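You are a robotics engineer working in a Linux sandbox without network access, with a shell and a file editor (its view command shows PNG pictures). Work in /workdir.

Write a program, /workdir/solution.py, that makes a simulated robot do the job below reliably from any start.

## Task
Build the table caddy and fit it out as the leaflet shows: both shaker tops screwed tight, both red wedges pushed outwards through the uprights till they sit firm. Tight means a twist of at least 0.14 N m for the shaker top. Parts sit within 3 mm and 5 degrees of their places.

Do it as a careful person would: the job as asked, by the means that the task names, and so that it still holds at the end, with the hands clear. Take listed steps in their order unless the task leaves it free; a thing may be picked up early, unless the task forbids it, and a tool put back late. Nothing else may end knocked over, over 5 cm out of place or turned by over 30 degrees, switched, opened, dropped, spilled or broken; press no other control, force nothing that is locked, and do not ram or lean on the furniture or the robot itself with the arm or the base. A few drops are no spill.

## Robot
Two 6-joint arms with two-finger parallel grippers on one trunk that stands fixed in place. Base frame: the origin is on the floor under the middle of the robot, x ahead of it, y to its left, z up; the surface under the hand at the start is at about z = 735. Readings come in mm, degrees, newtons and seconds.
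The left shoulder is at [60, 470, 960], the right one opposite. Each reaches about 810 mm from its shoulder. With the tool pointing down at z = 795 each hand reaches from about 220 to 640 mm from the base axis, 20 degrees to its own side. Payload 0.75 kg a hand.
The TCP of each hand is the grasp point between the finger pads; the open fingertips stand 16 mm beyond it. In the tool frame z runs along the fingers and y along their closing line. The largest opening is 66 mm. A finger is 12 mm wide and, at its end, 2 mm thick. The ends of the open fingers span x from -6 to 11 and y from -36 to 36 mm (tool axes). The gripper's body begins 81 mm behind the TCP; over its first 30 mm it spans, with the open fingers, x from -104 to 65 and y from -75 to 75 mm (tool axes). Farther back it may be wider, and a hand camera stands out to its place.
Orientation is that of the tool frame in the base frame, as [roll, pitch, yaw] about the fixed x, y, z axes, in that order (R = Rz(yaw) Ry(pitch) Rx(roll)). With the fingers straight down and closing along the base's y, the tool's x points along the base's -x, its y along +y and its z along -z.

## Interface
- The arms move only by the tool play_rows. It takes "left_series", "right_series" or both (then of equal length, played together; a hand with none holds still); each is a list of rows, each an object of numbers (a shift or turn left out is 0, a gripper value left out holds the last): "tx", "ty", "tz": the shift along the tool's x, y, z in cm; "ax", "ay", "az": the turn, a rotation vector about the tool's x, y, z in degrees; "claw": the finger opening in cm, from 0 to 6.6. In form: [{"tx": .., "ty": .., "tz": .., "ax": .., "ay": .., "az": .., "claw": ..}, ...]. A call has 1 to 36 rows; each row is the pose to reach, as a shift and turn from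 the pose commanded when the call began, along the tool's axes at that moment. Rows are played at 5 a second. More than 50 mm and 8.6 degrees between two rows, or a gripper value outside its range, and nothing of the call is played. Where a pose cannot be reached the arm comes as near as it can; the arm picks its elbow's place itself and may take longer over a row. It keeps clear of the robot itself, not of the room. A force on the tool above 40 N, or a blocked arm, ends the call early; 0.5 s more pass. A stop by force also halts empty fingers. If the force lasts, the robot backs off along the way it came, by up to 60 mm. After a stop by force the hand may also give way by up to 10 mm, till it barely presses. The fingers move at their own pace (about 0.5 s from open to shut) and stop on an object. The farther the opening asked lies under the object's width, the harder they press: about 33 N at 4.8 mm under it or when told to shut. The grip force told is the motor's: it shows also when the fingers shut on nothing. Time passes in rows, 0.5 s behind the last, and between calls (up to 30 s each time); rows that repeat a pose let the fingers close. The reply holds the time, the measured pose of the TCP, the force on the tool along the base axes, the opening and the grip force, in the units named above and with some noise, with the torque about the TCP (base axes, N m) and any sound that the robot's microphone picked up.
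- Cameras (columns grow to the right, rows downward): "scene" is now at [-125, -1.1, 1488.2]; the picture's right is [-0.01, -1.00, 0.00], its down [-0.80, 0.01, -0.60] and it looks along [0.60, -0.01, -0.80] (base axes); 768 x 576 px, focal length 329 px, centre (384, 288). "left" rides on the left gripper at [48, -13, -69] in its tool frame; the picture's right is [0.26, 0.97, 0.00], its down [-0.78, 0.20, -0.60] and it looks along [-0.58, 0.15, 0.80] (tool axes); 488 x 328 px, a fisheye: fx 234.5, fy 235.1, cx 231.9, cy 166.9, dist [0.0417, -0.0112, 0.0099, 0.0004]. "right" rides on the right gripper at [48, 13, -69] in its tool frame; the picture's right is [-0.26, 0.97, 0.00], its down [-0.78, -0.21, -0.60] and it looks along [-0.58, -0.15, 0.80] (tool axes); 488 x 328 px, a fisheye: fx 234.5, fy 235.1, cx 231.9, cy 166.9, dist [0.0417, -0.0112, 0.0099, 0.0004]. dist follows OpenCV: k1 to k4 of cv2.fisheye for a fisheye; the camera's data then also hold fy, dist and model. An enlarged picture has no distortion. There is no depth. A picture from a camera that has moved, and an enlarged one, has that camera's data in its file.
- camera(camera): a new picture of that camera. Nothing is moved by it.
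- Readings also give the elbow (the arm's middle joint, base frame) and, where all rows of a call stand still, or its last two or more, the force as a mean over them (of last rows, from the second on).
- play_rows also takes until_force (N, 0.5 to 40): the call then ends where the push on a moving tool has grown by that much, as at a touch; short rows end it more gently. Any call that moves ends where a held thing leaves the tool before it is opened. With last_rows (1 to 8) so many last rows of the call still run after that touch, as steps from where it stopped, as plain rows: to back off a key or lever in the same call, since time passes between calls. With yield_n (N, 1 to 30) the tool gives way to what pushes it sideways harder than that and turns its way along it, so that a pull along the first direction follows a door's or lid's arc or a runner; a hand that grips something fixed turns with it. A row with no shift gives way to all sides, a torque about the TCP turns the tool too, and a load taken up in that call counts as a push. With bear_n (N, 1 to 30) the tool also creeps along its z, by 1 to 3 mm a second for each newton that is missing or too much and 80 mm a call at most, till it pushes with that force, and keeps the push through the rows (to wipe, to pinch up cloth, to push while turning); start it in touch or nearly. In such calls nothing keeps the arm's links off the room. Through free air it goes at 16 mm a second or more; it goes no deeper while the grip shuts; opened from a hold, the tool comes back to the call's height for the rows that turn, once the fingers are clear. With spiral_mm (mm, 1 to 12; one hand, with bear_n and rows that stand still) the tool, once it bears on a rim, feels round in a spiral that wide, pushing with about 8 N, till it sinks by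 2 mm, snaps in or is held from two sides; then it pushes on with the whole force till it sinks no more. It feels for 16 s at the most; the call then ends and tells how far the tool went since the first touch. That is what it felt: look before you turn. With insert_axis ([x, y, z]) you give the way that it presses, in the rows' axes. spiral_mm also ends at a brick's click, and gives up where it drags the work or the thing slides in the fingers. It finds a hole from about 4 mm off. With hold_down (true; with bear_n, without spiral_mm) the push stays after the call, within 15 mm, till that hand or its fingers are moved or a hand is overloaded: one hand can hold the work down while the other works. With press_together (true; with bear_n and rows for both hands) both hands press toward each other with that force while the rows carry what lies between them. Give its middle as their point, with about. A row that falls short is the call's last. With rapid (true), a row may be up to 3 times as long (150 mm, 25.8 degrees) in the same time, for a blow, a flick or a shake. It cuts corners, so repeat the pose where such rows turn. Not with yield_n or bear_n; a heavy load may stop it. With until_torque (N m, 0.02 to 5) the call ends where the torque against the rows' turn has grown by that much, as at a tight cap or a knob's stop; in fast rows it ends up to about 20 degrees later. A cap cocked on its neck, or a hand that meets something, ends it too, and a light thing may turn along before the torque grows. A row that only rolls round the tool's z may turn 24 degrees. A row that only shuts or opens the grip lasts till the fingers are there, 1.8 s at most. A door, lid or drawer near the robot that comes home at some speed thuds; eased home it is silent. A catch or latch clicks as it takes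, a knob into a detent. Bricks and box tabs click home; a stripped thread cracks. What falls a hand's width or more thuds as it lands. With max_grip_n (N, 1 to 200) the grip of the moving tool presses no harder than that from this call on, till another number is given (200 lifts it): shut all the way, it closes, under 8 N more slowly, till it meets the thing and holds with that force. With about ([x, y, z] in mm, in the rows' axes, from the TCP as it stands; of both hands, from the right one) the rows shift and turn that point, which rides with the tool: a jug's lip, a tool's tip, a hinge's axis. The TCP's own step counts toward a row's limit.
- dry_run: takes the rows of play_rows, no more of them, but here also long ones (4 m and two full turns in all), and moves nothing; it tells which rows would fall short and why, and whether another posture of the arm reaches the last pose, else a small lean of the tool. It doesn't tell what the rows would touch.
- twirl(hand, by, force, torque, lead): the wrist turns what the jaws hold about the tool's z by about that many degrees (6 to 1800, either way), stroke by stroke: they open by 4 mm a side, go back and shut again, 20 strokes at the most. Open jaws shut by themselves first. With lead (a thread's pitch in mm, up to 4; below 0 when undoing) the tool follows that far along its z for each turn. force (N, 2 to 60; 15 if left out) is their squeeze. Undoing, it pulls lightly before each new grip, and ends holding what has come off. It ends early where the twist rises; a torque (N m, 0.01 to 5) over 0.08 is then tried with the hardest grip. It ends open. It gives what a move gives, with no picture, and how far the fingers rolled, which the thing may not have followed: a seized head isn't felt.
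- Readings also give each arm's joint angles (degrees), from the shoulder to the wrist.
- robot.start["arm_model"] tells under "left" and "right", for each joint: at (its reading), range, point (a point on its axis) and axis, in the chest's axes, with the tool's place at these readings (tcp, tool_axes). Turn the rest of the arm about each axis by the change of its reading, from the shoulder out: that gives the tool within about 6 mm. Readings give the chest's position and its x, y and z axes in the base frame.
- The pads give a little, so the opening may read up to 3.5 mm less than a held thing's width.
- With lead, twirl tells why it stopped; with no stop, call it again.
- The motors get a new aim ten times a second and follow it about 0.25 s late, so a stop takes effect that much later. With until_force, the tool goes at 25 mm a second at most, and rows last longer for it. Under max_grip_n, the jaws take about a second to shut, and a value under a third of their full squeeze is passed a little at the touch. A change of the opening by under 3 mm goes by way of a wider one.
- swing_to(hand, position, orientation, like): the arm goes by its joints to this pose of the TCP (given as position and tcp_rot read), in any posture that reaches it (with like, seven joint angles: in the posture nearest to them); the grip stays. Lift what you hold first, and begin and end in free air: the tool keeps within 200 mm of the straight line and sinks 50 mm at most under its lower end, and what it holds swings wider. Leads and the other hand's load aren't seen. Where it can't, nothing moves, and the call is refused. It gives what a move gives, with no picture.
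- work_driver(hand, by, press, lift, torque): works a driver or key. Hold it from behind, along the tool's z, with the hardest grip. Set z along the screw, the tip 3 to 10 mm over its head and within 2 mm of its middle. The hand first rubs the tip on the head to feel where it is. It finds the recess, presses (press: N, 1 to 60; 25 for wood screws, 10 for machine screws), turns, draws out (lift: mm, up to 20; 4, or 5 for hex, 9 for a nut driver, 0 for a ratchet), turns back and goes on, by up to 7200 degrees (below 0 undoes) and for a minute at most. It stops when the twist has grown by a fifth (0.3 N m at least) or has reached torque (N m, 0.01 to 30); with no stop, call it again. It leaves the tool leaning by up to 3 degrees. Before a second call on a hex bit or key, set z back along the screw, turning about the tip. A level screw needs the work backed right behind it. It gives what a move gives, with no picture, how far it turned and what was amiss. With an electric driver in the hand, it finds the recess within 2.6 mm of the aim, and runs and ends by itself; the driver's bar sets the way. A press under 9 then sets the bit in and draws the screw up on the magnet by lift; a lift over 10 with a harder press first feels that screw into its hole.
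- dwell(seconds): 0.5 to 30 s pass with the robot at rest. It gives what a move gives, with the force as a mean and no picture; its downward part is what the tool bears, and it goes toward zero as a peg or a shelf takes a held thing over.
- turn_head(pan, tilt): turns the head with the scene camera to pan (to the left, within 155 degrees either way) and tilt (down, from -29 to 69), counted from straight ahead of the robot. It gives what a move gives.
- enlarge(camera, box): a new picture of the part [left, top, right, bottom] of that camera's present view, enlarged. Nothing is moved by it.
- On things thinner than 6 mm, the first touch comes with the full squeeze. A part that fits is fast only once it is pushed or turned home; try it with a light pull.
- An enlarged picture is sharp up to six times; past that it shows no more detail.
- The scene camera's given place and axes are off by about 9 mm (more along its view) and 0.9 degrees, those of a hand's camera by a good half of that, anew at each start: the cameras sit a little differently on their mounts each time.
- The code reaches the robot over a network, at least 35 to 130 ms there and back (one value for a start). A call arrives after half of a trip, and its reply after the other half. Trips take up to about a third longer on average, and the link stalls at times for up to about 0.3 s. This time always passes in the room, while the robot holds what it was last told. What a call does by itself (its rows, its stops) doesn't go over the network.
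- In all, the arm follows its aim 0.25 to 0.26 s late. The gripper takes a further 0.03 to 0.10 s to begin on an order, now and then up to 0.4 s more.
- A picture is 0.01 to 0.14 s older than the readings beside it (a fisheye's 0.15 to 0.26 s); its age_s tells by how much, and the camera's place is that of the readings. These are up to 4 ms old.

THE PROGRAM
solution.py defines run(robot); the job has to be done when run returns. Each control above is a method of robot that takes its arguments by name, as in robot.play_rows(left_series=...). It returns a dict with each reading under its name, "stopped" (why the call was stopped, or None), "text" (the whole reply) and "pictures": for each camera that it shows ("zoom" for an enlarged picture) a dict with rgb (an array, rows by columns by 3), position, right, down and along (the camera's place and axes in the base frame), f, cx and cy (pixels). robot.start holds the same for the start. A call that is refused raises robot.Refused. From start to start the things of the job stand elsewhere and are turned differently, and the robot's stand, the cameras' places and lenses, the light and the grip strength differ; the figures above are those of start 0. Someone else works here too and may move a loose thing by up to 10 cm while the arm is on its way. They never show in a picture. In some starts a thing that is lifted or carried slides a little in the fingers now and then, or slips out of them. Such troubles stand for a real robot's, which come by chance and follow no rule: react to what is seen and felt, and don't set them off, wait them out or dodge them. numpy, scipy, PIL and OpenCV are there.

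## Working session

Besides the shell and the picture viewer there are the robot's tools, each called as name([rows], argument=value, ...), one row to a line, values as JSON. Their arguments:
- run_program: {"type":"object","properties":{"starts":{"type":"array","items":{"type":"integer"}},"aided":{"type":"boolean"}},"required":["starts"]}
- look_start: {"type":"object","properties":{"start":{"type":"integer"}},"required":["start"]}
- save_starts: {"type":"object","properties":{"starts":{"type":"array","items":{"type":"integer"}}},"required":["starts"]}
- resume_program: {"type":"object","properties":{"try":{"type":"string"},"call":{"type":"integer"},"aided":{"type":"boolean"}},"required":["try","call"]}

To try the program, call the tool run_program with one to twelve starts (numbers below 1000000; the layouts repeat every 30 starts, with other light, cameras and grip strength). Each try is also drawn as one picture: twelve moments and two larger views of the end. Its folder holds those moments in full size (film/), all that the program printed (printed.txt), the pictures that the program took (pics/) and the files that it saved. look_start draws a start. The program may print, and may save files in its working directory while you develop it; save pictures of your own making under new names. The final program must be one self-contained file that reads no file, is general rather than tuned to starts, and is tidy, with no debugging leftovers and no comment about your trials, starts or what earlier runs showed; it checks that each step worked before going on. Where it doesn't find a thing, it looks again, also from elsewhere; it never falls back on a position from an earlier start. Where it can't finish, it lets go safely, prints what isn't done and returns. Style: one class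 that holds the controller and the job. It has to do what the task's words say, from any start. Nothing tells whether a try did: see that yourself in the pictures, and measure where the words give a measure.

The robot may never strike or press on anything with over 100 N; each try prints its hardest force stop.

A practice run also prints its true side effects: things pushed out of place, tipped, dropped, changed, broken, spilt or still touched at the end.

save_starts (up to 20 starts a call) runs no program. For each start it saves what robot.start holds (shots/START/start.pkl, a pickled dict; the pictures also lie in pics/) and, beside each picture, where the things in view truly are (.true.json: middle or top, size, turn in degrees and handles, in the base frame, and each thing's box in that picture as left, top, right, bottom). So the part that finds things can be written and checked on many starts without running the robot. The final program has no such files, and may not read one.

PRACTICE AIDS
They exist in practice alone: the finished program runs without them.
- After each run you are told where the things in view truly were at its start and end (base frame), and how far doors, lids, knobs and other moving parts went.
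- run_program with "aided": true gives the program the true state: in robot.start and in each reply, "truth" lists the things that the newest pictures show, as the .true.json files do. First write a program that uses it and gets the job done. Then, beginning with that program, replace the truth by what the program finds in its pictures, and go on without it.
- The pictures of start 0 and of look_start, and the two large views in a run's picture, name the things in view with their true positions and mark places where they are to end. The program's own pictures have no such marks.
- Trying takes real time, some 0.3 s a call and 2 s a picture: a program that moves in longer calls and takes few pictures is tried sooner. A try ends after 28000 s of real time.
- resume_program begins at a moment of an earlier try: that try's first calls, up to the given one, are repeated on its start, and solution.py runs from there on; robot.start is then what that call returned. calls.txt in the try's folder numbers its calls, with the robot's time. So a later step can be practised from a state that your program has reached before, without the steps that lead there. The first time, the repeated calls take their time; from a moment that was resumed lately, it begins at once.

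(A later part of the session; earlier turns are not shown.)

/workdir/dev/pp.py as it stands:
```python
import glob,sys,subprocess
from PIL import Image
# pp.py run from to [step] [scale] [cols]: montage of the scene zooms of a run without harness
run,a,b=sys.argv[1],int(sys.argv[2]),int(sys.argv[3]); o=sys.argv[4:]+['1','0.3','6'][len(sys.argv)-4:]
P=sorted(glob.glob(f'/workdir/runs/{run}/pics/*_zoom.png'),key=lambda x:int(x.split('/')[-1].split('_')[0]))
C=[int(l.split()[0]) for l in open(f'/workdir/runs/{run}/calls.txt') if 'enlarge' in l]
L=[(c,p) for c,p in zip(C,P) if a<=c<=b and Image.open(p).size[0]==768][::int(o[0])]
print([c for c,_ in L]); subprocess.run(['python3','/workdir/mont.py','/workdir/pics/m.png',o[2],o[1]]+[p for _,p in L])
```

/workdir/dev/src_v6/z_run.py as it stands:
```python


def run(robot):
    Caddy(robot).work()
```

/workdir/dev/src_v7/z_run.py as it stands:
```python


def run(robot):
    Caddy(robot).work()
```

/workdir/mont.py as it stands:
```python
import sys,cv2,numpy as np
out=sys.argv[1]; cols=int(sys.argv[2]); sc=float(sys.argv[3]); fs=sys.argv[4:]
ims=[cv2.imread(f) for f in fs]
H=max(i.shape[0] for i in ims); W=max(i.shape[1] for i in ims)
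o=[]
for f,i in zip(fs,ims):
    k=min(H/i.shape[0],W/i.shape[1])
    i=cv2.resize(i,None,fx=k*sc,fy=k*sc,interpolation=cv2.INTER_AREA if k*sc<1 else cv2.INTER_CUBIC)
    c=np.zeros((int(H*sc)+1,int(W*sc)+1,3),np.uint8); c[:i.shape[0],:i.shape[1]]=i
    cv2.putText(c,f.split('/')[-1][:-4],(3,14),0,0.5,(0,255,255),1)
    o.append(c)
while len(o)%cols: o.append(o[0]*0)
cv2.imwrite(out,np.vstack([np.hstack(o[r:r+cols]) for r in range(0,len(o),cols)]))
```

View /workdir/pics/m.png

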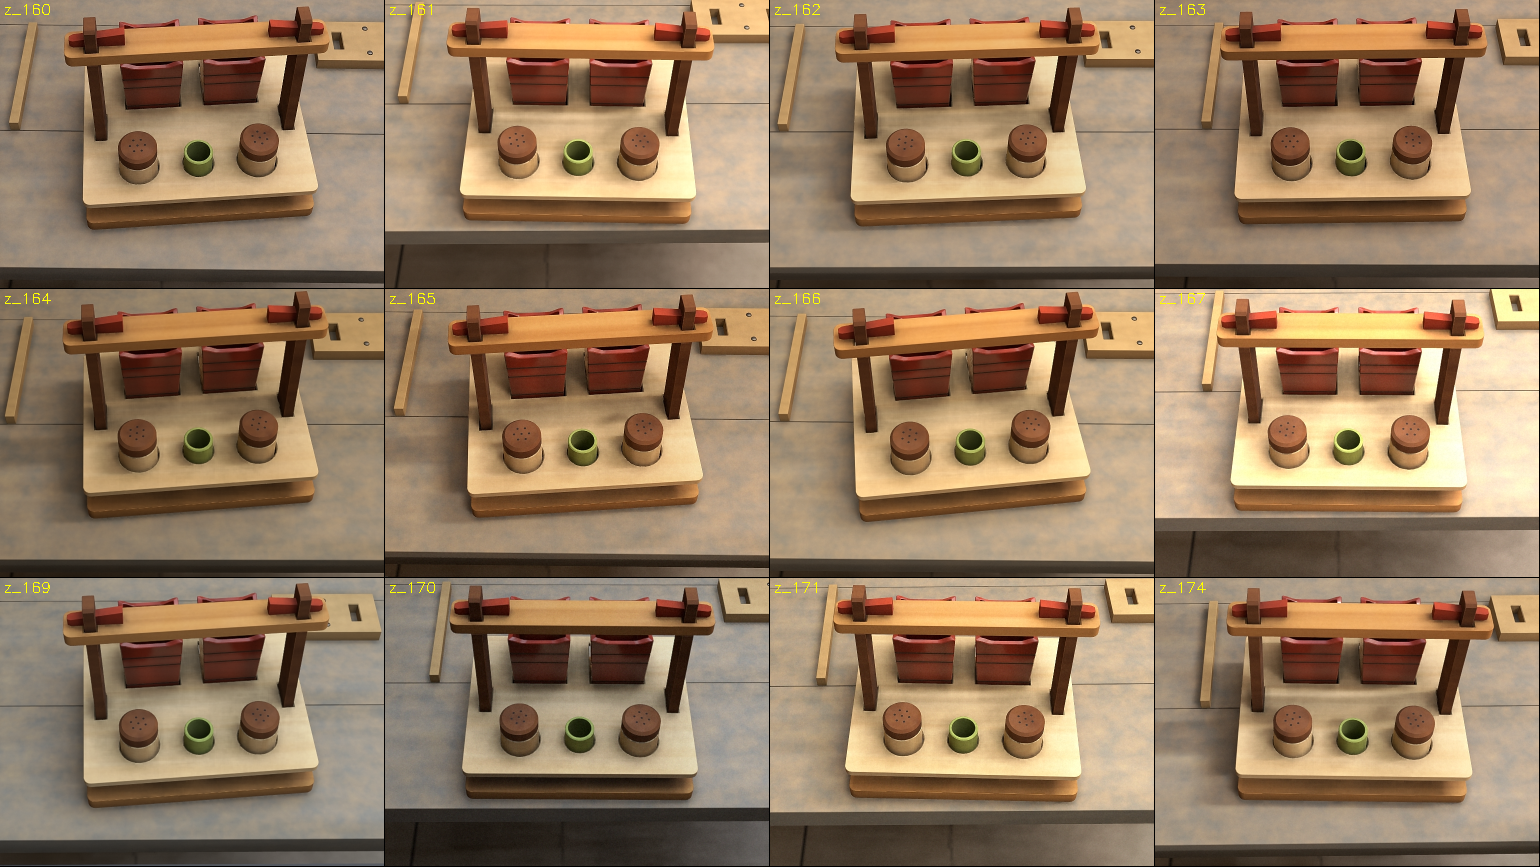

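```bash
cd /workdir && wc -l runs/041_start*/calls.txt | head -13; head -5 runs/041_start161/calls.txt | cut -c1-250; cat dev/twists.py; grep -n "stopped\|left the tool" runs/041_start165/calls.txt runs/041_start166/calls.txt runs/041_start162/calls.txt runs/041_start163/calls.txt | cut -c1-200 | head -20
```

```text
   918 runs/041_start160/calls.txt
  1332 runs/041_start161/calls.txt
   952 runs/041_start162/calls.txt
   960 runs/041_start163/calls.txt
   962 runs/041_start164/calls.txt
   937 runs/041_start165/calls.txt
   987 runs/041_start166/calls.txt
   879 runs/041_start167/calls.txt
  1061 runs/041_start169/calls.txt
   923 runs/041_start170/calls.txt
   952 runs/041_start171/calls.txt
   909 runs/041_start174/calls.txt
 11772 total
1 0.1 s camera
2 0.2 s camera
3 3.0 s swing_to
4 5.0 s swing_to
5 6.1 s turn_head
import re,glob,sys,numpy as np
def rel(line,side):
    P=[(n,float(x),int(y)) for n,x,y in re.findall(r'(shaker|top) \[ *(\S+) +\S+ *\] z\S+ y(-?\d+)',line)]
    g={n:y for n,x,y in P if abs(x-66*side)<6}
    return g['top']-g['shaker'] if len(g)==2 else np.nan
for run in sorted(sum([glob.glob('runs/'+a+'*') for a in sys.argv[1:]],[])):
    t=open(run+'/printed.txt').read(); out=[]
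    for m in re.finditer(r'>> screw (\w+)(.*?)>> tighten(.*?TRUTH[^\n]*)',t,re.S):
        side=1 if m[1]=='right' else -1
        a=rel([l for l in m[2].split('\n') if 'TRUTH' in l][-1],side); b=rel(m[3].split('\n')[-1],side)
        S=[[(float(x)-float(y))/2 for x,y in re.findall(r'drive . 1 contact.*T \[.*, (\S+)\] oT (\S+)',s)] for s in m[3].split('grip 0')]
        out.append('%3.0f '%((a-b+90)%360-90)+' '.join('%d:%d-%d'%(len(s),100*np.median(s),100*max(s)) for s in S if s))
    F=re.findall(r'grip 0 w \S+ F (\S+)',t)
    if out: print(run[5:].replace('_start','_'),'F%.0f'%float(F[-1]),' | '.join(out))
```

```bash
cd /workdir && cat src/j_job.py
```

```text
    # ------------------------------------------------------------ the base

    def way_to(self, station, margin):
        """The way along which the base best slides there, clear of all that has to stay, if there is one."""
        stay = self.fixtures + [(thing.kind.shape, thing.pose) for thing in self.things if thing.kind in (PLATE, RACK)]
        if clearance(carried(station[None], BASE.beads), stay).min() < max(2 * margin - 2, 4):
            return None
        ways = []
        for start, late, bow in itertools.product(self.base.pose @ BASE.turns, (1, 2.5, 0.4), (0, 30, -30, 60, -60)):
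            twist = twist_between(start, station)
            way = np.array([shift(0, bow * np.sin(np.pi * share), 0)
                            @ twisted(start, twist * share ** np.repeat([max(1 / late, 1), max(late, 1)], 3))
                            for share in np.linspace(0, 1, 9)])
            room = clearance(carried(way, BASE.beads), stay, 26).min(1)
            if room.min() > min(10, room[0] - 1, room[-1] - 1):
                ways.append((gap(start, station)[1] / 10 + abs(bow) / 20 + (late != 1) - room.mean(), way))
        return min(ways, key=lambda pair: pair[0])[1] if ways else None

    def workable(self, station, margin):
        """Whether the arms can bring the plate and tighten the tops on a base that is so near that station."""
        (plate,), nearer, farther = self.all_of(PLATE), shift(-margin * X) @ station, shift(-margin * Y) @ station
        uprights = [(UPRIGHT.shape, farther @ step.seat) for step in STEPS[:2]]
        if not self.best_plan(plate, self.options(plate, plate.pose, bodies=self.fixtures), farther,
                              self.seat_options(plate, STEPS[2], farther, self.fixtures + uprights)):
            return False
        for step in [step for step in STEPS if step.kind is SHAKER]:
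            others = [(other.kind.shape, nearer @ other.seat) for other in STEPS
                      if other.kind not in (BAR, WEDGE) and norm(other.seat[:2, 3] - step.seat[:2, 3]) > 1]
            if not self.pair_of_holds(nearer @ step.seat, self.fixtures + others, (margin + 7) / 3):
                return False
        return True

    def plan_way(self):
        """A way for the base to where both arms best reach its seats, with the round holes to the robot."""
        left, right = (apply(calibrated_frames(hand, arm.unknowns)[1], shoulder(hand)) for hand, arm in self.arms.items())
        chest = planar([*(left + right)[:2] / 2, TABLE, np.arctan2(right[0] - left[0], left[1] - right[1])])
        steps = np.array(list(itertools.product(range(-3, 13), range(-20, 21), [0], range(-4, 4))))
        steps = steps[np.argsort(norm(steps / [3, 6, 1, 2]))]
        stations = chest @ planar(steps * [5, 5, 0, np.radians(3)] + HANDIEST)
        stations = stations[self.on_table(carried(stations, BASE.beads)[..., :3], 4).all(1)]
        for margin, station in itertools.product((8, 4, 0), stations):
            way = self.way_to(station, margin)
            if way is not None and self.workable(station, margin) and self.workable(station, 0):
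                return way
        raise RuntimeError("there is no place to build the caddy")

    def hinders(self, thing):
        """Whether a part that can be grasped now is in the caddy's way, or would be hemmed in when its turn comes."""
        room = clearance(carried(thing.pose[None], thing.kind.beads), self.reserved, 200).min()
        cost = self.options(thing, thing.pose).min() if room < 200 else np.inf
        built = list(itertools.takewhile(lambda body: body[0] is not thing.kind.shape, self.reserved))
        return np.isfinite(cost) and (room < 18 or self.options(thing, thing.pose, bodies=self.bodies(thing) + built).min() > cost + 5)

    def make_room(self, way):
        """Keeps free the base's way and the caddy's place at its end."""
        self.station = way[-1]
        self.reserved = [(BASE.shape, place) for place in way] + [(step.kind.shape, way[-1] @ step.seat) for step in STEPS]
        for _ in range(10):
            hindering = [thing for thing in self.movable() if foot_of(thing) < TABLE + 8 and self.hinders(thing)]
            if not hindering:
                return
            self.clear_away(min(hindering, key=lambda thing: self.options(thing, thing.pose).min()))
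            self.review()

    def drag(self, way):
        """Slides the base along the way as far as one grasp can take it, best by the end that has farther to go."""
        costs = np.cumsum([self.options(self.base, place, 0) for place in way], 0)
        tools = way[:, None, None] @ BASE.turns @ BASE.grasps.holds[:, None]
        joints = np.stack([self.solve(arm, tools) for arm in self.arms.values()], 1)
        costs[1:][np.maximum.accumulate(np.abs(np.diff(joints, axis=0)).max(-1)) > 1] = np.inf
        count = np.isfinite(costs).any((1, 2, 3)).sum()
        if count < 2:
            raise RuntimeError("the base can't be grasped")
        costs = costs[count - 1] / count - norm((tools[count - 1] - tools[0])[..., :3, 3]) / 4
        side, which, twin = np.unravel_index(costs.argmin(), costs.shape)
        plan = self.new_plan(self.base, side, BASE.grasps, which, twin)
        arm = plan.arm
        self.take_hold(self.base, plan)
        path = self.solve(arm, way[:count] @ plan.turn @ inverse(arm.grip))
        self.drive(arm, self.paced(arm, path, 8), free=False)
        # The soft arm trails the dragged base: make up for that, then take the strain off.
        self.drive(arm, np.linspace(path[-1], 2 * path[-1] - arm.joints, 4), free=False)
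        self.drive(arm, [arm.joints], free=False)
        self.release(arm)
        if not self.sight(self.base, arm, 8):
            raise RuntimeError("the base did not follow")

    def place_base(self):
        """Draws the base to where the arms can build on it."""
        self.review()
        for thing in list(self.missing):
            if not self.find(thing, self.overview()) and thing.kind in (BASE, PLATE, HOLDER, BAR):
                raise RuntimeError(f"the {thing.kind.name} is not to be found")
        way = self.plan_way()
        self.make_room(way)
        for drags in range(7):
            misses = [norm(self.base.pose[:3, 3] - place[:3, 3]) + 2.5 * misfit(BASE, self.base.pose, place)[1] for place in way]
            here = min(np.argmin(misses), len(way) - 2)
            self.base.pose = nearest_turn(BASE, self.base.pose, way[here])
            if misses[-1] < 20 and self.workable(self.base.pose, 2 if misses[-1] > 5 and drags < 4 else 0):
                self.base_near = True
                return
            self.drag(np.array([self.base.pose, *way[here + 1:]]))
        raise RuntimeError("the base could not be drawn near")

    # ------------------------------------------------------------ building

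    def occupant(self, step):
        return next((thing for thing in self.things if thing.step is step), None)

    def guides(self, step):
        """The built-in parts into or onto which that step's part goes."""
        things = [thing for thing in self.all_of(step.guide) if thing.seat is not None]
        return [thing for thing in things if thing.seat[0, 3] * step.seat[0, 3] >= 0]

    def in_line(self, step, seat, distance):
        """The pose so far before the seat that is in line with the guides as they were measured."""
        goal, guides = self.base.pose @ seat @ shift(distance * step.way), self.guides(step)
        if not guides or step.guide is PLATE and distance < 5:
            return goal
        points = apply(goal, [guide.seat[0, 3] * (len(guides) - 1) * seat[0, :3] for guide in guides])
        moves = np.array([apply(guide.pose @ inverse(self.base.pose @ guide.seat), point) - point
                          for guide, point in zip(guides, points)]) * [1, 1, 0]
        spin = np.cross(points[-1] - points[0], moves[-1] - moves[0]) / (2 * POST) ** 2
        return twisted(goal, np.r_[moves.mean(0), spin])

    def short_of(self, thing, step):
        """How far a part is before its seat, and how far beside the way to it."""
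        offset = local(self.base.pose @ step.seat, thing.pose[:3, 3])
        distance = offset @ unit(step.way)
        return distance, norm(offset - distance * unit(step.way))

    def entered(self, thing, step):
        """Whether a part is so far on its way in that the caddy bears it."""
        (distance, aside), entry = self.short_of(thing, step), step.entries[0]
        limit = entry + 2 if step.kind is WEDGE else max(entry - 12, entry / 2 + 1)
        return -12 < distance < limit and aside < 9 and misfit(thing.kind, thing.pose, self.base.pose @ step.seat)[1] < 20

    def fit_in(self, arm, step, seat):
        """Threads the load past each of its entries and on to its seat."""
        thing, way = arm.load, -unit((self.base.pose @ seat)[:3, :3] @ step.way)

        def tool_at(distance):
            return self.in_line(step, seat, distance) @ inverse(arm.grip)

        def past(entry):
            return self.short_of(thing, step)[0] < max(entry - 4, step.stop + 5)

        for entry in step.entries:
            if entry != step.entries[0] and not past(entry + 12):
                self.ease(arm, tool_at(entry + 5), way)
            for _ in itertools.takewhile(lambda _: not past(entry), range(4)):
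                self.settle(arm, tool_at(entry + 6), arm.grip[:3, 3], 1.5)
                self.sight_load(arm)
                self.settle(arm, tool_at(entry + 3), arm.grip[:3, 3])
                self.ease(arm, tool_at(max(entry - 9, step.stop)), way)
                self.sight_load(arm)
            if not past(entry):
                raise RuntimeError(f"the {step.name} does not go in")
        for _ in itertools.takewhile(lambda _: not past(0), range(3)):
            if step.guide is PLATE:
                self.ease(arm, tool_at(4), way)
                self.sight_load(arm)
                self.settle(arm, tool_at(2), arm.grip[:3, 3])
            self.ease(arm, tool_at(step.stop), way)
            self.sight_load(arm)
        if not self.entered(thing, step):
            raise RuntimeError(f"the {step.name} does not go in")

    def choose(self, step):
        """A part for the step and how to grasp it; if need be, one is first laid out anew."""
        things, seat = [thing for thing in self.all_of(step.kind) if thing.step is None], self.base.pose @ step.seat
        sets = self.seat_options(things[0], step, self.base.pose)
        for _ in range(4):
            picks = [self.options(thing, thing.pose) for thing in things]
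            plans = [(thing, self.best_plan(thing, pick, seat, sets)) for thing, pick in zip(things, picks)]
            if any(plan for _, plan in plans):
                return min([pair for pair in plans if pair[1]], key=lambda pair: pair[1].cost)
            self.set_aside(things[np.argmin([pick.min() for pick in picks])], sets)
        raise RuntimeError(f"no grasp brings the {step.name} to its place")

    def enrol(self, thing, step):
        """Counts a part as built in if it sits well; a top or a wedge need only be ready for fastening."""
        seat, slack = self.base.pose @ step.seat, 0.3 * self.attempt
        if step.kind in (TOP, WEDGE):
            distance, aside = self.short_of(thing, step)
            sits = self.entered(thing, step) and distance < 15 and aside < 3 + slack and lean(thing.pose) < 6
        else:
            sits = alike(thing.kind, thing.pose, seat, 2.1 + slack, 3.3 + slack)
        if sits:
            thing.step, thing.seat = step, inverse(self.base.pose) @ nearest_turn(thing.kind, seat, thing.pose)
        return thing.step is step

    def install(self, step):
        """Puts in the step's part, or sets right one that has got stuck or sits askew."""
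        self.review()
        self.make_room([self.base.pose])
        if all(thing.step for thing in self.all_of(step.kind)):
            if not self.find(next(thing for thing in self.missing if thing.kind is step.kind), self.overview()):
                raise RuntimeError(f"the {step.name} is not to be found")
        thing = next((thing for thing in self.all_of(step.kind) if thing.step is None and self.entered(thing, step)), None)
        if thing is None:
            thing, plan = self.choose(step)
            seat = inverse(self.base.pose) @ plan.place
            self.pick(thing, plan)
            self.travel(plan.arm, shift(0, 0, LIFT - 6) @ self.in_line(step, seat, step.entries[0] + 6) @ inverse(plan.arm.grip))
        elif self.sight(thing) and self.enrol(thing, step):
            return
        else:
            picks = self.options(thing, thing.pose, 5)
            plan = self.best_plan(thing, picks, thing.pose, picks + self.options(
                thing, nearest_turn(thing.kind, self.base.pose @ step.seat, thing.pose), 5))
            if plan is None:
                raise RuntimeError(f"the {step.name} sits askew and can't be grasped")
            self.take_hold(thing, plan)
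            seat = nearest_turn(thing.kind, step.seat, inverse(self.base.pose) @ thing.pose)
        self.sight_load(plan.arm)
        self.fit_in(plan.arm, step, seat)
        self.release(plan.arm)
        if not (self.sight(thing, plan.arm, 2) and self.enrol(thing, step)):
            raise RuntimeError(f"the {step.name} does not sit right")

    # ------------------------------------------------------------ screwing

    def holds_round(self, arm, point, tilts, sweep, obstacles, least=5):
        """Tool poses at that point of a round part from which the hand can sweep so many steps of 5 degrees."""
        tools = (shift(point) @ np.array([turn(Z, angle) for angle in range(0, 360, 5)])
                 @ np.array([DOWN @ turn(Y, tilt) @ shift(-FINGERTIP) for tilt in tilts])[:, None])
        joints = self.solve(arm, np.array([tools, tools @ shift(0, 0, -TOP.stand_off)]))
        good = (leeway(joints).min(0) > 0) & (np.abs(joints[0] - joints[1]).max(-1) < 0.8)
        room = np.where(good, 5 + leeway(joints[0]), -99)
        for postures in joints[:, good]:
            fingers, rest = (clearance(beads, obstacles, 20).min(1) for beads in self.arm_beads(arm, postures, SCREW_OPENING))
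            room[good] = np.min([room[good], fingers + 4, rest, trunk_room(arm.hand, postures) + 1], 0)
        room = np.min([np.roll(room, k, 1) for k in range(sweep + 1)], 0)
        room[np.abs(joints[0] - np.roll(joints[0], sweep, 1)).max(-1) > 0.15 * sweep + 0.1] = -99
        rows, columns = np.nonzero(room > least)
        beads = [part for k in {0, sweep} for fingers, rest in [self.arm_beads(arm, joints[0][rows, columns - k], SCREW_OPENING)]
                 for part in (fingers[:, np.tile(FINGER_BEADS[:, 2] < -5, 2)], rest)]
        return Record(arm=arm, tools=tools[rows, columns], beads=np.concatenate(beads, 1),
                      merits=np.minimum(room[rows, columns], 13) - np.abs(tilts)[rows] / (12 if sweep else 40))

    def pair_of_holds(self, shaker, obstacles, least):
        """(arm, tool pose) for a hand on a shaker at that pose and for one on its top, with at least so much room."""
        best, obstacles = (-np.inf, None), obstacles + [(BENCH.shape, self.table.pose)]
        for holder, turner in itertools.permutations(self.arms.values()):
            holds = self.holds_round(holder, shaker[:3, 3] + 53 * Z, [-70, -65, -60, -55, 50, 55, 60, 65, 70], 0,
                                     obstacles, least)
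            turns = self.holds_round(turner, shaker[:3, 3] + (TOP_HOME + 12) * Z, [-40, -30, -20, 20, 30], 4,
                                     obstacles, least)
            flat = turns.beads.reshape(-1, 4)
            for tool, beads, merit in zip(holds.tools, holds.beads, holds.merits) if len(flat) else ():
                gaps = (cdist(flat[:, :3], beads[:, :3]) - flat[:, 3:] - beads[:, 3]).reshape(len(turns.tools), -1).min(1)
                merits = np.where(gaps > 6 + 1.6 * least, np.minimum(gaps, 18) + turns.merits + merit, -np.inf)
                if merits.max() > best[0]:
                    best = merits.max(), [(holder, tool), (turner, turns.tools[merits.argmax()])]
        return best[1]

    def clasp(self, thing, arm, tool):
        """Grasps a shaker or its top with the tool turned so, and returns the hold on its upright axis."""
        hold = shift(-thing.pose[:3, 3]) @ tool
        self.travel(arm, tool @ shift(0, 0, -TOP.stand_off), SCREW_OPENING)
        if not self.sight(thing, arm, 1):
            raise RuntimeError(f"the {thing.kind.name} is not where it was")
        arm.plan = Record(opening=SCREW_OPENING, width=42, stand_off=TOP.stand_off)
        self.settle(arm, shift(thing.pose[:3, 3]) @ hold @ shift(0, 0, -19))
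        self.settle(arm, shift(thing.pose[:3, 3]) @ hold)
        self.shut(arm)
        return hold

    def top_height(self, top, shaker, arm=None):
        """Measures how high a top is on its shaker."""
        if not self.sight(top, arm, 2):
            raise RuntimeError("the shaker top has come off")
        height = top.pose[2, 3] - shaker.pose[2, 3]
        top.seat[2, 3] = shaker.seat[2, 3] + height
        return height

    def run_down(self, top, shaker, height):
        """Screws a top down with one hand; pressing on it keeps the shaker from turning along."""
        obstacles = self.bodies(top, shaker) + [(BENCH.shape, self.table.pose)]
        holds = max((self.holds_round(arm, shaker.pose[:3, 3] + (TOP_HOME + 14) * Z, range(-30, 31, 10), STROKE // 5, obstacles)
                     for arm in self.arms.values()), key=lambda holds: holds.merits.max(initial=-99))
        if not len(holds.tools):
            raise RuntimeError("no hand can turn the shaker top")
        arm = holds.arm
        self.park(self.other(arm))
        hold = self.clasp(top, arm, pose(holds.tools[holds.merits.argmax()], top.pose[:3, 3] + 12 * Z) @ shift(-FINGERTIP))
        angles = np.r_[0, 0, np.linspace(0, STROKE, 12), STROKE, STROKE]
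        for stroke in range(int((height - TOP_HOME) / PITCH * 360 / STROKE) + 3):
            heights = np.maximum(height + 0.7 - (stroke * STROKE + angles) * PITCH / 360, TOP_HOME + 0.4)
            path = self.solve(arm, np.array([shift(shaker.pose[:3, 3] + z * Z) @ turn(Z, -angle) @ hold
                                             for z, angle in zip(heights, angles)]))
            if stroke:
                self.regrip(arm, path[2:-2])
            self.drive(arm, path, free=False, forces=np.outer([6, 12] + [16] * 12 + [9, 3], -Z))
        self.release(arm)
        top.pose = pose(top.pose, shaker.pose[:3, 3] + (TOP_HOME + 0.5) * Z)
        return self.top_height(top, shaker, arm)

    def regrip(self, arm, path):
        """Opens, goes back to the start of the stroke and shuts again."""
        self.set_opening(arm, SCREW_OPENING)
        self.drive(arm, path[::-1])
        self.settle(arm, self.tool(arm, path[0]), within=1.2)
        self.shut(arm)

    def tighten(self, top, shaker):
        """Holds the shaker with one hand and turns the top with the other till it is tight in two strokes running."""
        pair = next(filter(None, (self.pair_of_holds(shaker.pose, self.bodies(top, shaker), least) for least in (5, 3, 1))), None)
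        if not pair:
            raise RuntimeError("the hands can't hold the shaker and its top at once")
        (holder, tool), (turner, other_tool) = pair
        other_hold = shift(-shaker.pose[:3, 3] - TOP_HOME * Z) @ other_tool
        self.park(turner)
        self.clasp(shaker, holder, tool)
        hold = self.clasp(top, turner, shift(top.pose[:3, 3]) @ other_hold)
        path = self.solve(turner, shift(top.pose[:3, 3]) @ np.array([turn(Z, -angle) for angle in range(0, 21, 2)]) @ hold)
        tight, twists = [], []
        while len(tight) < 8 and tight[-2:] != [True, True]:
            if twists:
                self.regrip(turner, path[:len(twists) + 1:2])
            twists = []
            for joints in itertools.takewhile(lambda _: max(twists, default=0) < FULL_TWIST, path[1:]):
                self.drive(turner, [joints], free=False)
                twists.append((self.reply[f"{turner.hand}_ft_torque"][2] - self.reply[f"{holder.hand}_ft_torque"][2]) / 2)
            tight.append(twists[-1] >= FULL_TWIST or np.sort(twists)[-3] > TIGHT_TWIST)
        self.release(turner)
        self.park(turner)
        self.release(holder)
        return self.top_height(top, shaker, holder) < TOP_HOME + 1.5 and all(tight[-2:])

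    def screw(self, step):
        top, (shaker,) = self.occupant(step), self.guides(step)
        height = top.pose[2, 3] - shaker.pose[2, 3]
        for _ in range(3):
            height = self.run_down(top, shaker, height)
            if height < TOP_HOME + 1.2:
                top.fast = self.tighten(top, shaker)
                return

    # ------------------------------------------------------------ wedging

    def drive_wedge(self, step):
        """Squeezes the wedge's head towards the upright, a millimetre at a time, till the grip meets resistance."""
        wedge = self.occupant(step)
        seated = new_thing(WEDGE, self.in_line(step, step.seat, 0))
        costs = self.options(wedge, seated.pose, 0, grasps=SQUEEZES)
        plan = self.best_plan(wedge, costs, seated.pose, costs, SQUEEZES)
        if plan is None:
            raise RuntimeError(f"no hand can push the {step.name} home")
        arm = plan.arm
        self.park(self.other(arm))
        self.travel(arm, seated.pose @ plan.hold @ shift(0, 0, -plan.stand_off), plan.opening)
        if not self.sight(wedge, arm, 2):
            raise RuntimeError(f"the {step.name} is not where it was")
        arm.plan, goal = plan, self.in_line(step, step.seat, 0) @ plan.hold
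        short = max(self.short_of(wedge, step)[0], 0)
        wide = self.in_line(step, step.seat, short / 2) @ plan.hold
        self.settle(arm, wide @ shift(0, 0, -15))
        self.settle(arm, wide)
        self.glide(arm, goal, opening=plan.width + 8, free=False)
        for opening in plan.width + np.array([3, 1, 0, -1, -2, -3, -4]):
            self.set_opening(arm, opening)
            if opening < plan.width and self.reply[f"{arm.hand}_grasp_force"] > FIRM:
                break
        firm = self.reply[f"{arm.hand}_grasp_force"] > FIRM
        self.release(arm)
        wedge.fast = self.sight(wedge, arm, 2) and self.short_of(wedge, step)[0] < (0.3 if firm else -2)

    # ------------------------------------------------------------ the whole job

    def check_caddy(self):
        """Looks the caddy over with the arms away; what has left its seat counts as not built in."""
        if not (self.sight(self.base) or self.sight(self.base, mm=25)):
            raise RuntimeError("the caddy is not where it was")
        hidden = [shaker for top in self.all_of(TOP) if top.step for shaker in self.guides(top.step)]
        for thing in [thing for thing in self.things if thing.seat is not None and thing not in hidden]:
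            if not self.sight(thing, mm=1.5):
                self.lose(thing)
            elif not alike(thing.kind, thing.pose, self.base.pose @ thing.seat, 5, 6):
                thing.step, thing.seat, thing.fast = None, None, False
            elif thing.kind is WEDGE and self.short_of(thing, thing.step)[0] > 0.3:
                thing.fast = False

    def inspect(self):
        self.park(*self.arms.values())
        self.check_caddy()
        self.inspected = all(action == self.inspect for _, action in self.duties())

    def duties(self):
        """What is still to do, in the leaflet's order, as (words, action) pairs."""
        if not self.surveyed:
            yield "finding the parts", self.survey
        for arm in self.arms.values():
            if len(arm.fixes) < FIXES:
                yield f"calibrating the {arm.hand} arm", partial(self.calibrate, arm)
        if not self.base_near:
            yield "drawing the base near", self.place_base
        for step in STEPS:
            thing = self.occupant(step)
            if thing is None:
                yield step.name, partial(self.install, step)
            if step.kind in (TOP, WEDGE) and not (thing and thing.fast):
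                yield f"fastening the {step.name}", partial(self.screw if step.kind is TOP else self.drive_wedge, step)
        if not self.inspected:
            yield "checking the caddy", self.inspect

    def let_go(self, arm, here):
        """Leaves the load where the caddy bears it, else where it came from or on what is under it here, and draws back."""
        if arm.load is not None and arm.width < arm.plan.width / 2:
            arm.load = None
        thing = arm.load
        if thing not in (None, self.base) and not any(self.entered(thing, step) for step in STEPS if step.kind is thing.kind):
            if not here:
                return self.set_down(arm, arm.plan.origin, anyhow=True)
            with suppress(*self.troubles):
                self.ease(arm, shift(0, 0, TABLE - foot_of(thing)) @ self.tool(arm), -Z)
        if arm.plan is not None:
            self.release(arm)

    def recover(self):
        """Frees and parks the hands after a trouble, and sees what has become of the caddy."""
        arms = sorted(self.arms.values(), key=lambda arm: -self.tool(arm)[2, 3])
        for attempt, arm in itertools.product(range(4), arms):
            with suppress(*self.troubles):
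                self.let_go(arm, attempt > 1)
                self.park(arm)
        if self.base_near:
            with suppress(*self.troubles):
                self.check_caddy()

    def work(self):
        attempts = Counter()
        while duty := next(self.duties(), None):
            words, action = duty
            self.attempt = attempts[words] = attempts[words] + 1
            if self.attempt > PATIENCE:
                break
            try:
                action()
            except self.troubles as trouble:
                print(f"{words}: {trouble}")
                self.recover()
        left = [words for words, _ in self.duties()]
        print(f"Not done: {', '.join(left)}." if left else "The caddy is built and fitted out.")
```

```bash
cd /workdir && python3 dev/pp.py 041_start161 640 1120 2 0.3 7; awk '{print $4}' runs/041_start161/calls.txt | sed -n 560,1130p | uniq -c | awk '{printf "%s%s ", $1, substr($2,1,1)}'
```

```text
[640, 642, 644, 646, 648, 650, 652, 654, 657, 667, 674, 681, 759, 904, 923, 936, 1066, 1081]
6p 2e 2p 2e 4p 2e 45p 5e 2p 2e 7p 17e 1p 2e 5p 2e 1p 2e 1p 2e 2p 2e 2p 2e 1p 2e 72p 2e 2p 2e 4p 2e 137p 2e 2p 2e 13p 2e 2p 2e 7p 2e 124p 2e 2p 2e 9p 2e 2p 2e 4p 2e 42p 
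```

View /workdir/pics/m.png

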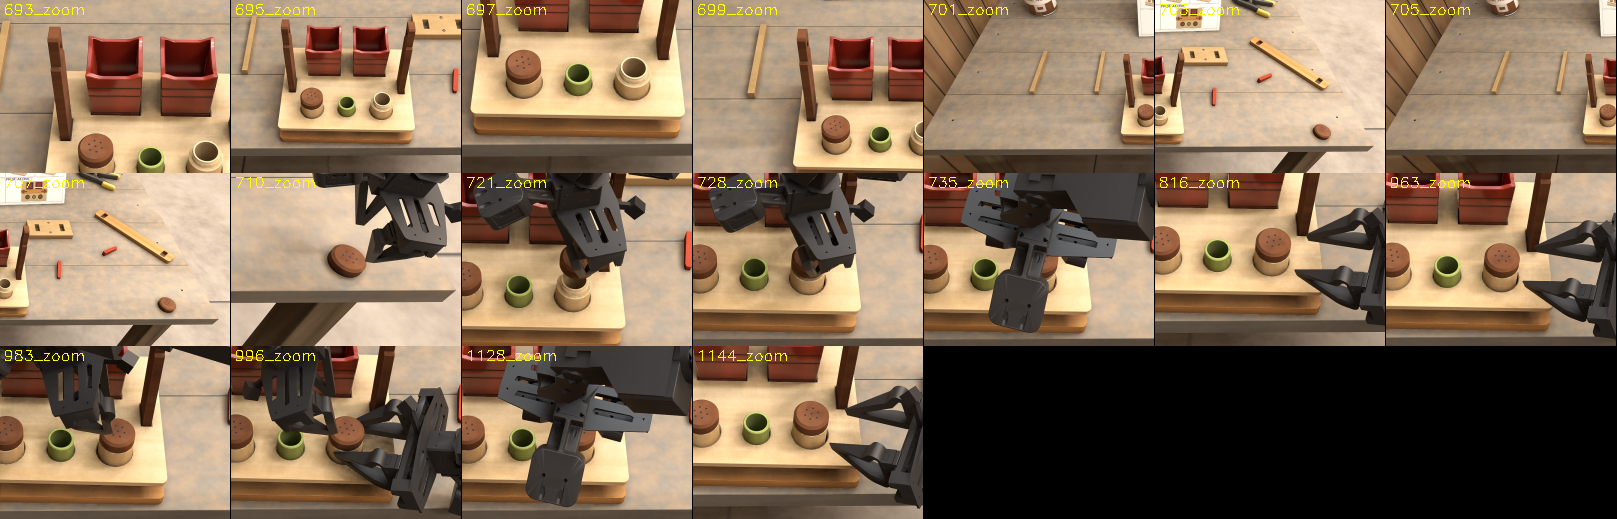

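```bash
cd /workdir && python3 - <<'E'
import glob,json,numpy as np,cv2
run='041_start161'
P=sorted(glob.glob(f'runs/{run}/pics/*_zoom.png'),key=lambda x:int(x.split('/')[-1].split('_')[0]))
C=[int(l.split()[0]) for l in open(f'runs/{run}/calls.txt') if 'enlarge' in l]
L=[(c,p) for c,p in zip(C,P) if 750<=c<=1085]
print([(c,p.split('/')[-1][:4],cv2.imread(p).shape[1]) for c,p in L])
import subprocess
subprocess.run(['python3','mont.py','pics/m.png','6','0.34']+[p for c,p in L])
E
awk '{print $4}' runs/041_start161/calls.txt | sed -n 400,1332p | uniq -c | awk '{printf "%s%s ", $1, substr($2,1,1)}'; echo; awk '{print $4}' runs/041_start160/calls.txt | sed -n 400,1332p | uniq -c | awk '{printf "%s%s ", $1, substr($2,1,1)}'; grep -n "TWIST\|^STROKE\|TOP_HOME *=\|TOP_HOME,\|PITCH" solution.py | head
```

```text
[(755, '812_', 768), (756, '813_', 488), (759, '816_', 768), (760, '817_', 488), (765, '822_', 768), (766, '823_', 488), (904, '963_', 768), (905, '964_', 488), (908, '968_', 768), (909, '969_', 488), (923, '983_', 768), (924, '984_', 488), (927, '987_', 768), (928, '988_', 488), (936, '996_', 768), (937, '997_', 488), (1062, '1124', 768), (1063, '1125', 488), (1066, '1128', 768), (1067, '1129', 488), (1077, '1139', 768), (1078, '1140', 488), (1081, '1144', 768), (1082, '1145', 488)]
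1p 2e 1p 2e 2p 2e 1p 2e 6p 2e 2p 5e 2p 2e 4p 2e 2p 2e 1p 2e 2p 2e 1p 2e 2p 2e 2p 5e 1p 2e 5p 2e 2p 2e 1p 2e 3p 2e 2p 2e 3p 2e 72p 2e 2p 2e 4p 2e 45p 5e 2p 2e 7p 17e 1p 2e 5p 2e 1p 2e 1p 2e 2p 2e 2p 2e 1p 2e 72p 2e 2p 2e 4p 2e 137p 2e 2p 2e 13p 2e 2p 2e 7p 2e 124p 2e 2p 2e 9p 2e 2p 2e 4p 2e 101p 5e 1p 2e 7p 2e 1p 2e 1p 2e 3p 2e 2p 2e 2p 5e 2p 2e 6p 2e 2p 2e 1p 2e 3p 2e 1p 2e 2p 2e 2p 2e 9p 5e 2p 2e 5p 2e 1p 2e 1p 2e 2p 2e 1p 2e 2p 2e 1p 2e 9p 2e 1p 12e 
6p 2e 1p 2e 1p 2e 6p 2e 1p 2e 2p 2e 2p 5e 1p 2e 6p 2e 1p 2e 1p 2e 3p 2e 1p 2e 5p 2e 2p 5e 1p 2e 4p 2e 2p 2e 1p 2e 4p 2e 2p 2e 3p 2e 63p 2e 2p 2e 9p 2e 35p 5e 3p 2e 6p 2e 1p 2e 1p 2e 2p 2e 2p 2e 1p 2e 66p 2e 2p 2e 4p 2e 38p 5e 1p 2e 4p 2e 1p 2e 2p 2e 6p 2e 2p 2e 2p 5e 1p 2e 5p 2e 1p 2e 1p 2e 6p 2e 1p 2e 2p 2e 2p 2e 10p 5e 2p 2e 7p 2e 1p 2e 1p 2e 2p 2e 1p 2e 2p 2e 1p 2e 9p 2e 1p 12e 22:POST, SQUARE_PITCH, SQUARE_ROW, ROUND_PITCH, ROUND_ROW = 108, 46, 57, 66, -56
225:        add_slot(shape, 64.8, 64.8, SQUARE_PITCH * side, SQUARE_ROW, 8, 1.14)
226:        add_bore(shape, 21.9, ROUND_PITCH * side, ROUND_ROW, 8, 1.14)
903:TOP_LOOSE, TOP_HOME, PITCH = 70.0, 64.4, 3.0
919:         *new_steps(HOLDER, SQUARE_PITCH, SQUARE_ROW, 16, PLATE, [38]),
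921:         *new_steps(SHAKER, ROUND_PITCH, ROUND_ROW, 16, PLATE, [38]),
922:         *new_steps(TOP, ROUND_PITCH, ROUND_ROW, 16 + TOP_LOOSE, SHAKER, [4]),
1064:TIGHT_TWIST, FULL_TWIST = 0.24, 0.36  # N m as read, well over the 0.14 asked and the joints' friction
2183:        for stroke in range(int((height - TOP_HOME) / PITCH * 360 / STROKE) + 3):
2184:            heights = np.maximum(height + 0.7 - (stroke * STROKE + angles) * PITCH / 360, TOP_HOME + 0.4)
```

View /workdir/pics/m.png

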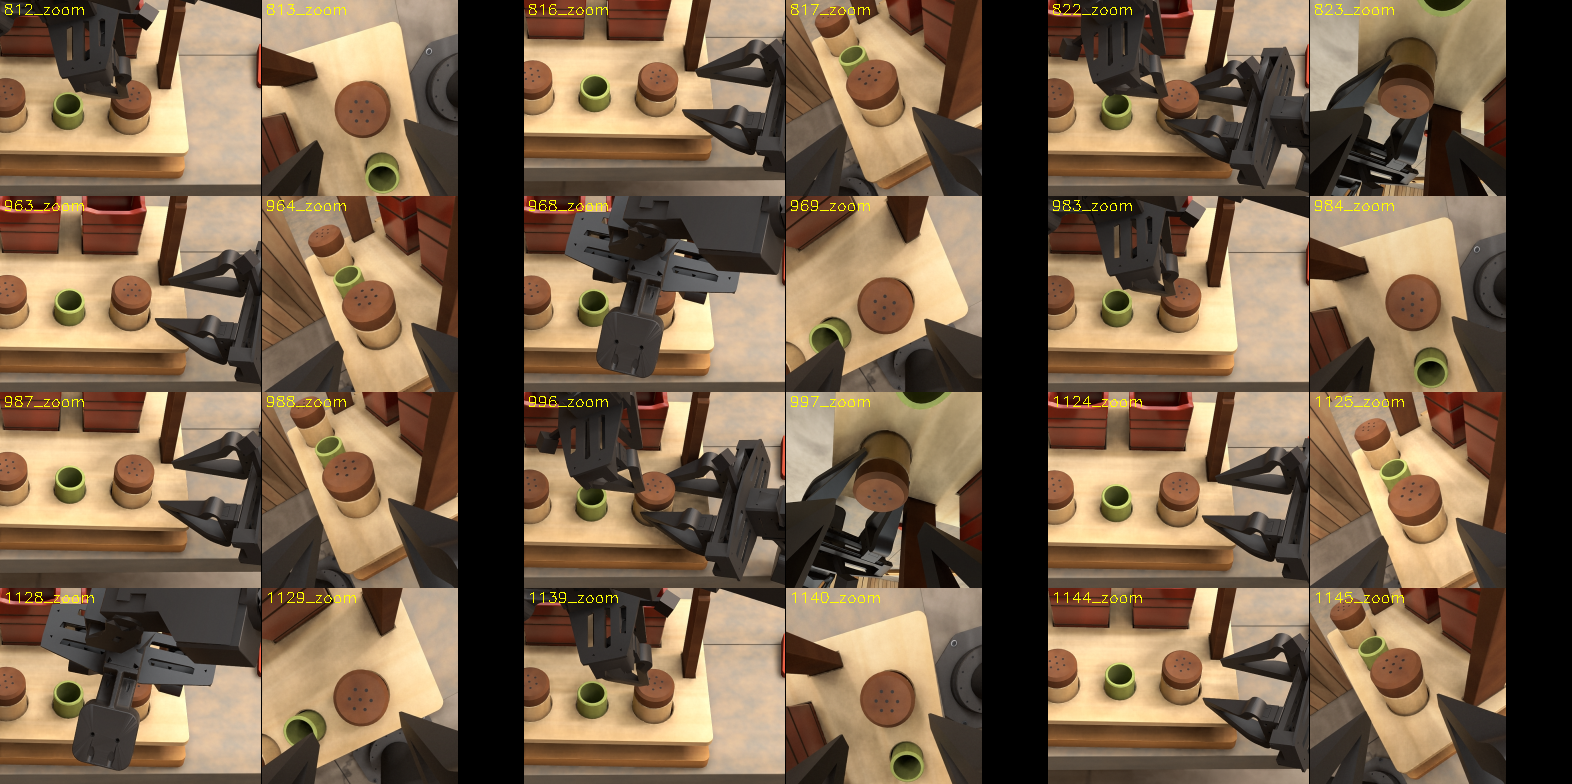

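```bash
cd /workdir && for d in runs/038_* runs/039_* runs/040_* runs/041_*; do echo -n "${d#runs/} "; awk '{print $4}' $d/calls.txt | uniq -c | awk '$1>=20 && $2=="play_rows" {printf "%s ", $1}'; echo; done | paste - - - ; cat dev/m0.py; cat build.py; sed -n 1,140p dev/spy.py
```

```text
038_start100 71 38 51 46 	038_start101 68 48 54 36 	038_start102 79 25 66 36 
038_start103 67 29 69 42 	038_start104 68 38 77 33 	038_start105 71 62 66 37 
038_start106 72 37 54 39 	038_start107 69 31 69 40 	038_start108 78 45 68 38 
038_start109 74 28 73 29 	038_start110 71 32 73 48 	038_start111 67 31 67 29 
039_start112 67 38 66 31 	039_start113 66 28 53 38 	039_start114 71 44 63 53 
039_start115 70 39 72 36 	039_start116 71 35 69 40 	039_start117 70 36 74 31 
039_start118 74 35 62 26 	039_start119 73 34 72 35 	039_start120 64 36 68 30 
039_start121 72 33 65 36 	039_start122 72 39 75 34 	039_start123 73 34 74 57 
040_start124 79 26 66 44 	040_start125 66 63 53 33 	040_start126 81 34 58 56 
040_start127 70 36 57 43 	040_start128 70 30 61 38 	040_start129 73 39 69 120 24 
040_start138 79 48 67 39 	040_start142 68 46 70 33 	040_start143 67 31 26 64 30 
040_start150 69 31 52 25 	040_start151 71 46 66 139 22 	040_start152 63 44 63 49 
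041_start160 63 35 66 38 	041_start161 72 45 72 137 124 101 	041_start162 71 31 58 46 
041_start163 73 38 69 37 	041_start164 71 26 69 39 	041_start165 75 46 52 44 
041_start166 69 37 66 32 	041_start167 69 28 67 35 	041_start169 68 29 71 35 
041_start170 60 51 63 46 	041_start171 81 54 60 54 	041_start174 70 26 62 38 
def main(s): s.work()
import sys,glob,pickle
# build.py final | build.py main_file [run_dir call]
src=''.join(open(f).read() for f in sorted(glob.glob('/workdir/src/[a-y]_*.py')))
if sys.argv[1]=='final': src+=open('/workdir/src/z_run.py').read()
else:
    exec(open('/workdir/dev/hooks.py').read()); src=hooks(src)
    src+=open('/workdir/dev/spy.py').read()+open(sys.argv[1]).read()
    if len(sys.argv)>2: src+='\nSTATE=%r\n'%pickle.load(open(f'/workdir/runs/{sys.argv[2]}/log.pkl','rb'))['states'][int(sys.argv[3])]
compile(src,'solution.py','exec'); open('/workdir/solution.py','w').write(src)

# ================================================================ development harness
import time, pickle, traceback, os, io, sys
def _refs(): return {**{k:v for k,v in globals().items() if k.isupper() and isinstance(v,Record)},**{'S%d'%i:v for i,v in enumerate(STEPS)},**{k+'.shape':v.shape for k,v in globals().items() if k.isupper() and isinstance(v,Record) and hasattr(v,'shape')}}
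def freeze(s):
    ids={id(v):k for k,v in _refs().items()}; f=io.BytesIO()
    class P(pickle.Pickler):
        def persistent_id(p,o): return ids.get(id(o))
    d={k:v for k,v in vars(s).items() if k not in ('robot','troubles','reply','servo','states','t0','events') and not callable(v)}
    d['lenses']={k:Record(focal=v.focal,centre=v.centre,bend=v.bend,size=v.size) for k,v in s.lenses.items()}
    P(f).dump(d); return f.getvalue()
def thaw(s,b):
    R=_refs()
    class U(pickle.Unpickler):
        def persistent_load(u,k): return R[k]
    vars(s).update(U(io.BytesIO(b)).load())
    for h,a in s.arms.items(): vars(a).update({**vars(new_arm(h)),**vars(a)})
    for t in s.things+s.missing: vars(t).update({**vars(new_thing(None)),**vars(t)})
np.set_printoptions(precision=2,suppress=True,linewidth=200)
KN={'caddy base':BASE,'pierced plate':PLATE,'handle bar':BAR,'dark upright':UPRIGHT,'lacquered holder':HOLDER,'red wedge':WEDGE,'spice shaker':SHAKER,'shaker top':TOP,'toothpick pot':POT}
ALLK={k.name:k for k in [*KN.values(),RACK,BENCH]}
U6=np.array([1,1,1,57.3,57.3,57.3])
class Counted:
    def __init__(s,r): s.r=r; s.n=0; s.start=r.start; s.Refused=r.Refused; s.truth=None; s.t=0; s.wall=0
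    def __getattr__(s,k):
        def f(**a):
            s.n+=1; t0=time.time(); r=getattr(s.r,k)(**a); s.wall+=time.time()-t0; s.t=r.get('t',s.t)
            if r.get('truth'): s.truth=r['truth']
            if r.get('stopped') or 'sound' in r['text'] or 'out of reach' in r['text']: s.spy.event(k,r['stopped'],'|',' '.join(l for l in r['text'].split('\n') if not l.startswith(('left_','right_','chest','head','t:')))[:400])
            return r
        return f
class Spy(Caddy):
    verbose=False
    def __init__(s,robot):
        super().__init__(Counted(robot)); s.t0=time.time(); s.servo=[]; os.makedirs('dbg',exist_ok=True); s.states={}; s.events=[]; s.robot.spy=s
    def log(s,*a): print('[%d %.0fs]'%(s.robot.n,s.robot.t),*a)
    def save(s): s.states[s.robot.n]=freeze(s)
    def restore(s,b):
        thaw(s,b)
        s.note(s.robot.dwell(seconds=0.5))
    def note(s,r):
        if 'left_position' in r: super().note(r)
    def measure(s,views,doubts,arm=None,wide=True):
        t0=time.time(); r=super().measure(views,doubts,arm,wide)
        s.log('measure',[v.camera[0] for v in views],'m%.2f n%d s%.1f %.1fs'%(r.match,r.count,r.surprise,time.time()-t0),'tool %s'%(twist_between(r.tool.start,r.tool.pose)*U6).round(1) if arm else '',
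              *['| %s m%.2f n%d %s'%(e.thing.kind.name,e.match,e.count,(twist_between(e.thing.pose,e.pose)*U6).round(1)) for e,(_,d) in zip(r.things,doubts) if d.shape[1] and e.count])
        ims=[]
        for v in views:
            im=v.rgb[:,:,::-1].copy()
            for g in r.sightings:
                if g.view is v and g.count:
                    for p,f in zip(project(v,local(g.camera.pose,apply(g.body.pose,g.points))),g.found): cv2.circle(im,(int(p[0]*16),int(p[1]*16)),12,(0,255,0) if f>0.5 else (255,0,255),-1,cv2.LINE_AA,4)
            ims.append(np.pad(im,((0,576-len(im)),(0,0),(0,0))))
        cv2.imwrite('dbg/%04d.jpg'%s.robot.n,np.hstack(ims),[1,85])
        return r
    def detect(s,t,*a,**k):
        r=super().detect(t,*a,**k); s.log('detect',t.kind.name,r and (centre_of(t).round(1),round(heading(t.pose),1),round(lean(t.pose)))); return r
    def lose(s,t): s.event('LOST',t.kind.name); super().lose(t)
    def event(s,*a): s.log('!!',*a); s.events.append('%d %s'%(s.robot.n,' '.join(map(str,a))[:70]))
    def set_opening(s,arm,o):
        super().set_opening(arm,o)
        if o<46 and o!=14: s.log('  grip',o,'w',arm.width,'F',s.reply[arm.hand+'_grasp_force'])
    def recover(s):
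        s.event(sys.exc_info()[1],[f.name for f in traceback.extract_tb(sys.exc_info()[2]) if f.name!='f'][2:]); s.truths(); super().recover()
    def enrol(s,t,st):
        r=super().enrol(t,st); s.log('enrol',st.name,r,np.round(misfit(t.kind,t.pose,s.base.pose@st.seat),1)); s.truths(t.kind.name.split()[-1]); return r
    def top_height(s,*a):
        h=super().top_height(*a); s.log('height %.1f'%h); s.truths('shaker'); return h
    def drive(s,arm,path,opening=None,free=True,forces=(0,0,0),**o):
        q0=arm.joints; p0=arm.bias.copy(); super().drive(arm,path,opening,free,forces,**o)
        e=twist_between(s.tool(arm,path[-1]),s.tool(arm))*U6
        s.servo.append(dict(n=s.robot.n,h=arm.hand,q0=q0,path=path,q=arm.joints,push=p0,way=arm.way.copy(),free=free,load=arm.load and arm.load.kind.name,F=s.reply[arm.hand+'_ft_force'],T=s.reply[arm.hand+'_ft_torque']))
        if s.verbose or not free and len(path)!=2: s.log('  drive',arm.hand[0],len(path),'' if free else 'contact','err',e.round(1),'dq',np.degrees(arm.joints-path[-1]),'F',s.reply[arm.hand+'_ft_force'],'T',s.reply[arm.hand+'_ft_torque'],*(['oT',s.reply[s.other(arm).hand+'_ft_torque'][2]] if len(path)==1 else []),'w',arm.width)
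    def truths(s,only=''):
        T=s.robot.camera(camera='scene').get('truth') or []
        for t in T:
            if t['name']=='caddy base': s.tb=shift(*t['centre'][:2],t['foot_top_z'][0])@turn(Z,t['yaw']-180*(np.sin(np.radians(t['yaw']))>0))
        s.T=T
        if T and hasattr(s,'tb'): s.log('TRUTH base',s.tb[:3,3],round(heading(s.tb)),*['| %s %s z%s y%d t%s'%(t['name'].split()[-1],local(s.tb,t['centre'])[:2].round(1),t['foot_top_z'][0]-735,(t['yaw']-heading(s.tb)+180)%360-180,t['tilt']) for t in T if t['name']!='caddy base' and only in t['name'] and norm(local(s.tb,t['centre'])[:2])<140])
        if s.base.pose is not None: s.log('SEEN',*['| %s %s t%.1f'%(t.kind.name.split()[-1],local(s.base.pose,t.pose[:3,3]).round(1),lean(t.pose)) for t in s.things if t.seat is not None and only in t.kind.name])
    def verdict(s):
        s.truths(); out=[]
        for st in STEPS if s.T else []:
            want=s.tb@st.seat@shift(0,0,-5.7*(st.kind is TOP)); E=[]
            for t in s.T:
                if KN.get(t['name']) is st.kind:
                    p=shift(*t['centre'][:2],t['foot_top_z'][0])@turn(Z,t['yaw']); E.append((norm(p[:3,3]-want[:3,3]),max(misfit(st.kind,p,want)[1],t['tilt']),local(want,p[:3,3])[0]))
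            e=min(E,default=(-1,-1,0)); out.append(st.kind.name.split()[-1][:2]+('%.1f'%e[0] if st.kind is not WEDGE else '%+.1f(%.1f)'%(e[2],e[0]))+('/%.0f'%e[1] if e[1]>1.5 else ''))
        return ' '.join(out)
    def finish(s):
        v=s.verdict(); s.log('wall %.0f robot %.0f'%(time.time()-s.t0,s.robot.wall)); pickle.dump(dict(servo=s.servo,states=s.states),open('log.pkl','wb'))
        print('\n'*3+' '*2500); print('EVENTS',' ; '.join(e[:60] for e in s.events if 'dropped' not in e)[:900]); print('END',next(s.duties(),['ok'])[0],v,'wall %.0f'%(time.time()-s.t0))
def traced(name):
    g=getattr(Spy,name)
    def f(s,*a,**k):
        s.save()
        s.log('>>',name,*[getattr(x,'hand',None) or getattr(x,'name',None) or x.kind.name for x in a if isinstance(x,Record) and (hasattr(x,'hand') or hasattr(x,'name') or hasattr(x,'kind'))])
        return g(s,*a,**k)
    setattr(Spy,name,f)
for _n in 'survey calibrate place_base pick set_aside set_down drag install fit_in release recover screw run_down tighten drive_wedge inspect find rub'.split(): traced(_n)
def run(robot):
    s=Spy(robot)
    try:
        if 'STATE' in globals(): s.restore(STATE)
        main(s)
    except Exception: print(traceback.format_exc())
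    s.save(); s.finish()
```

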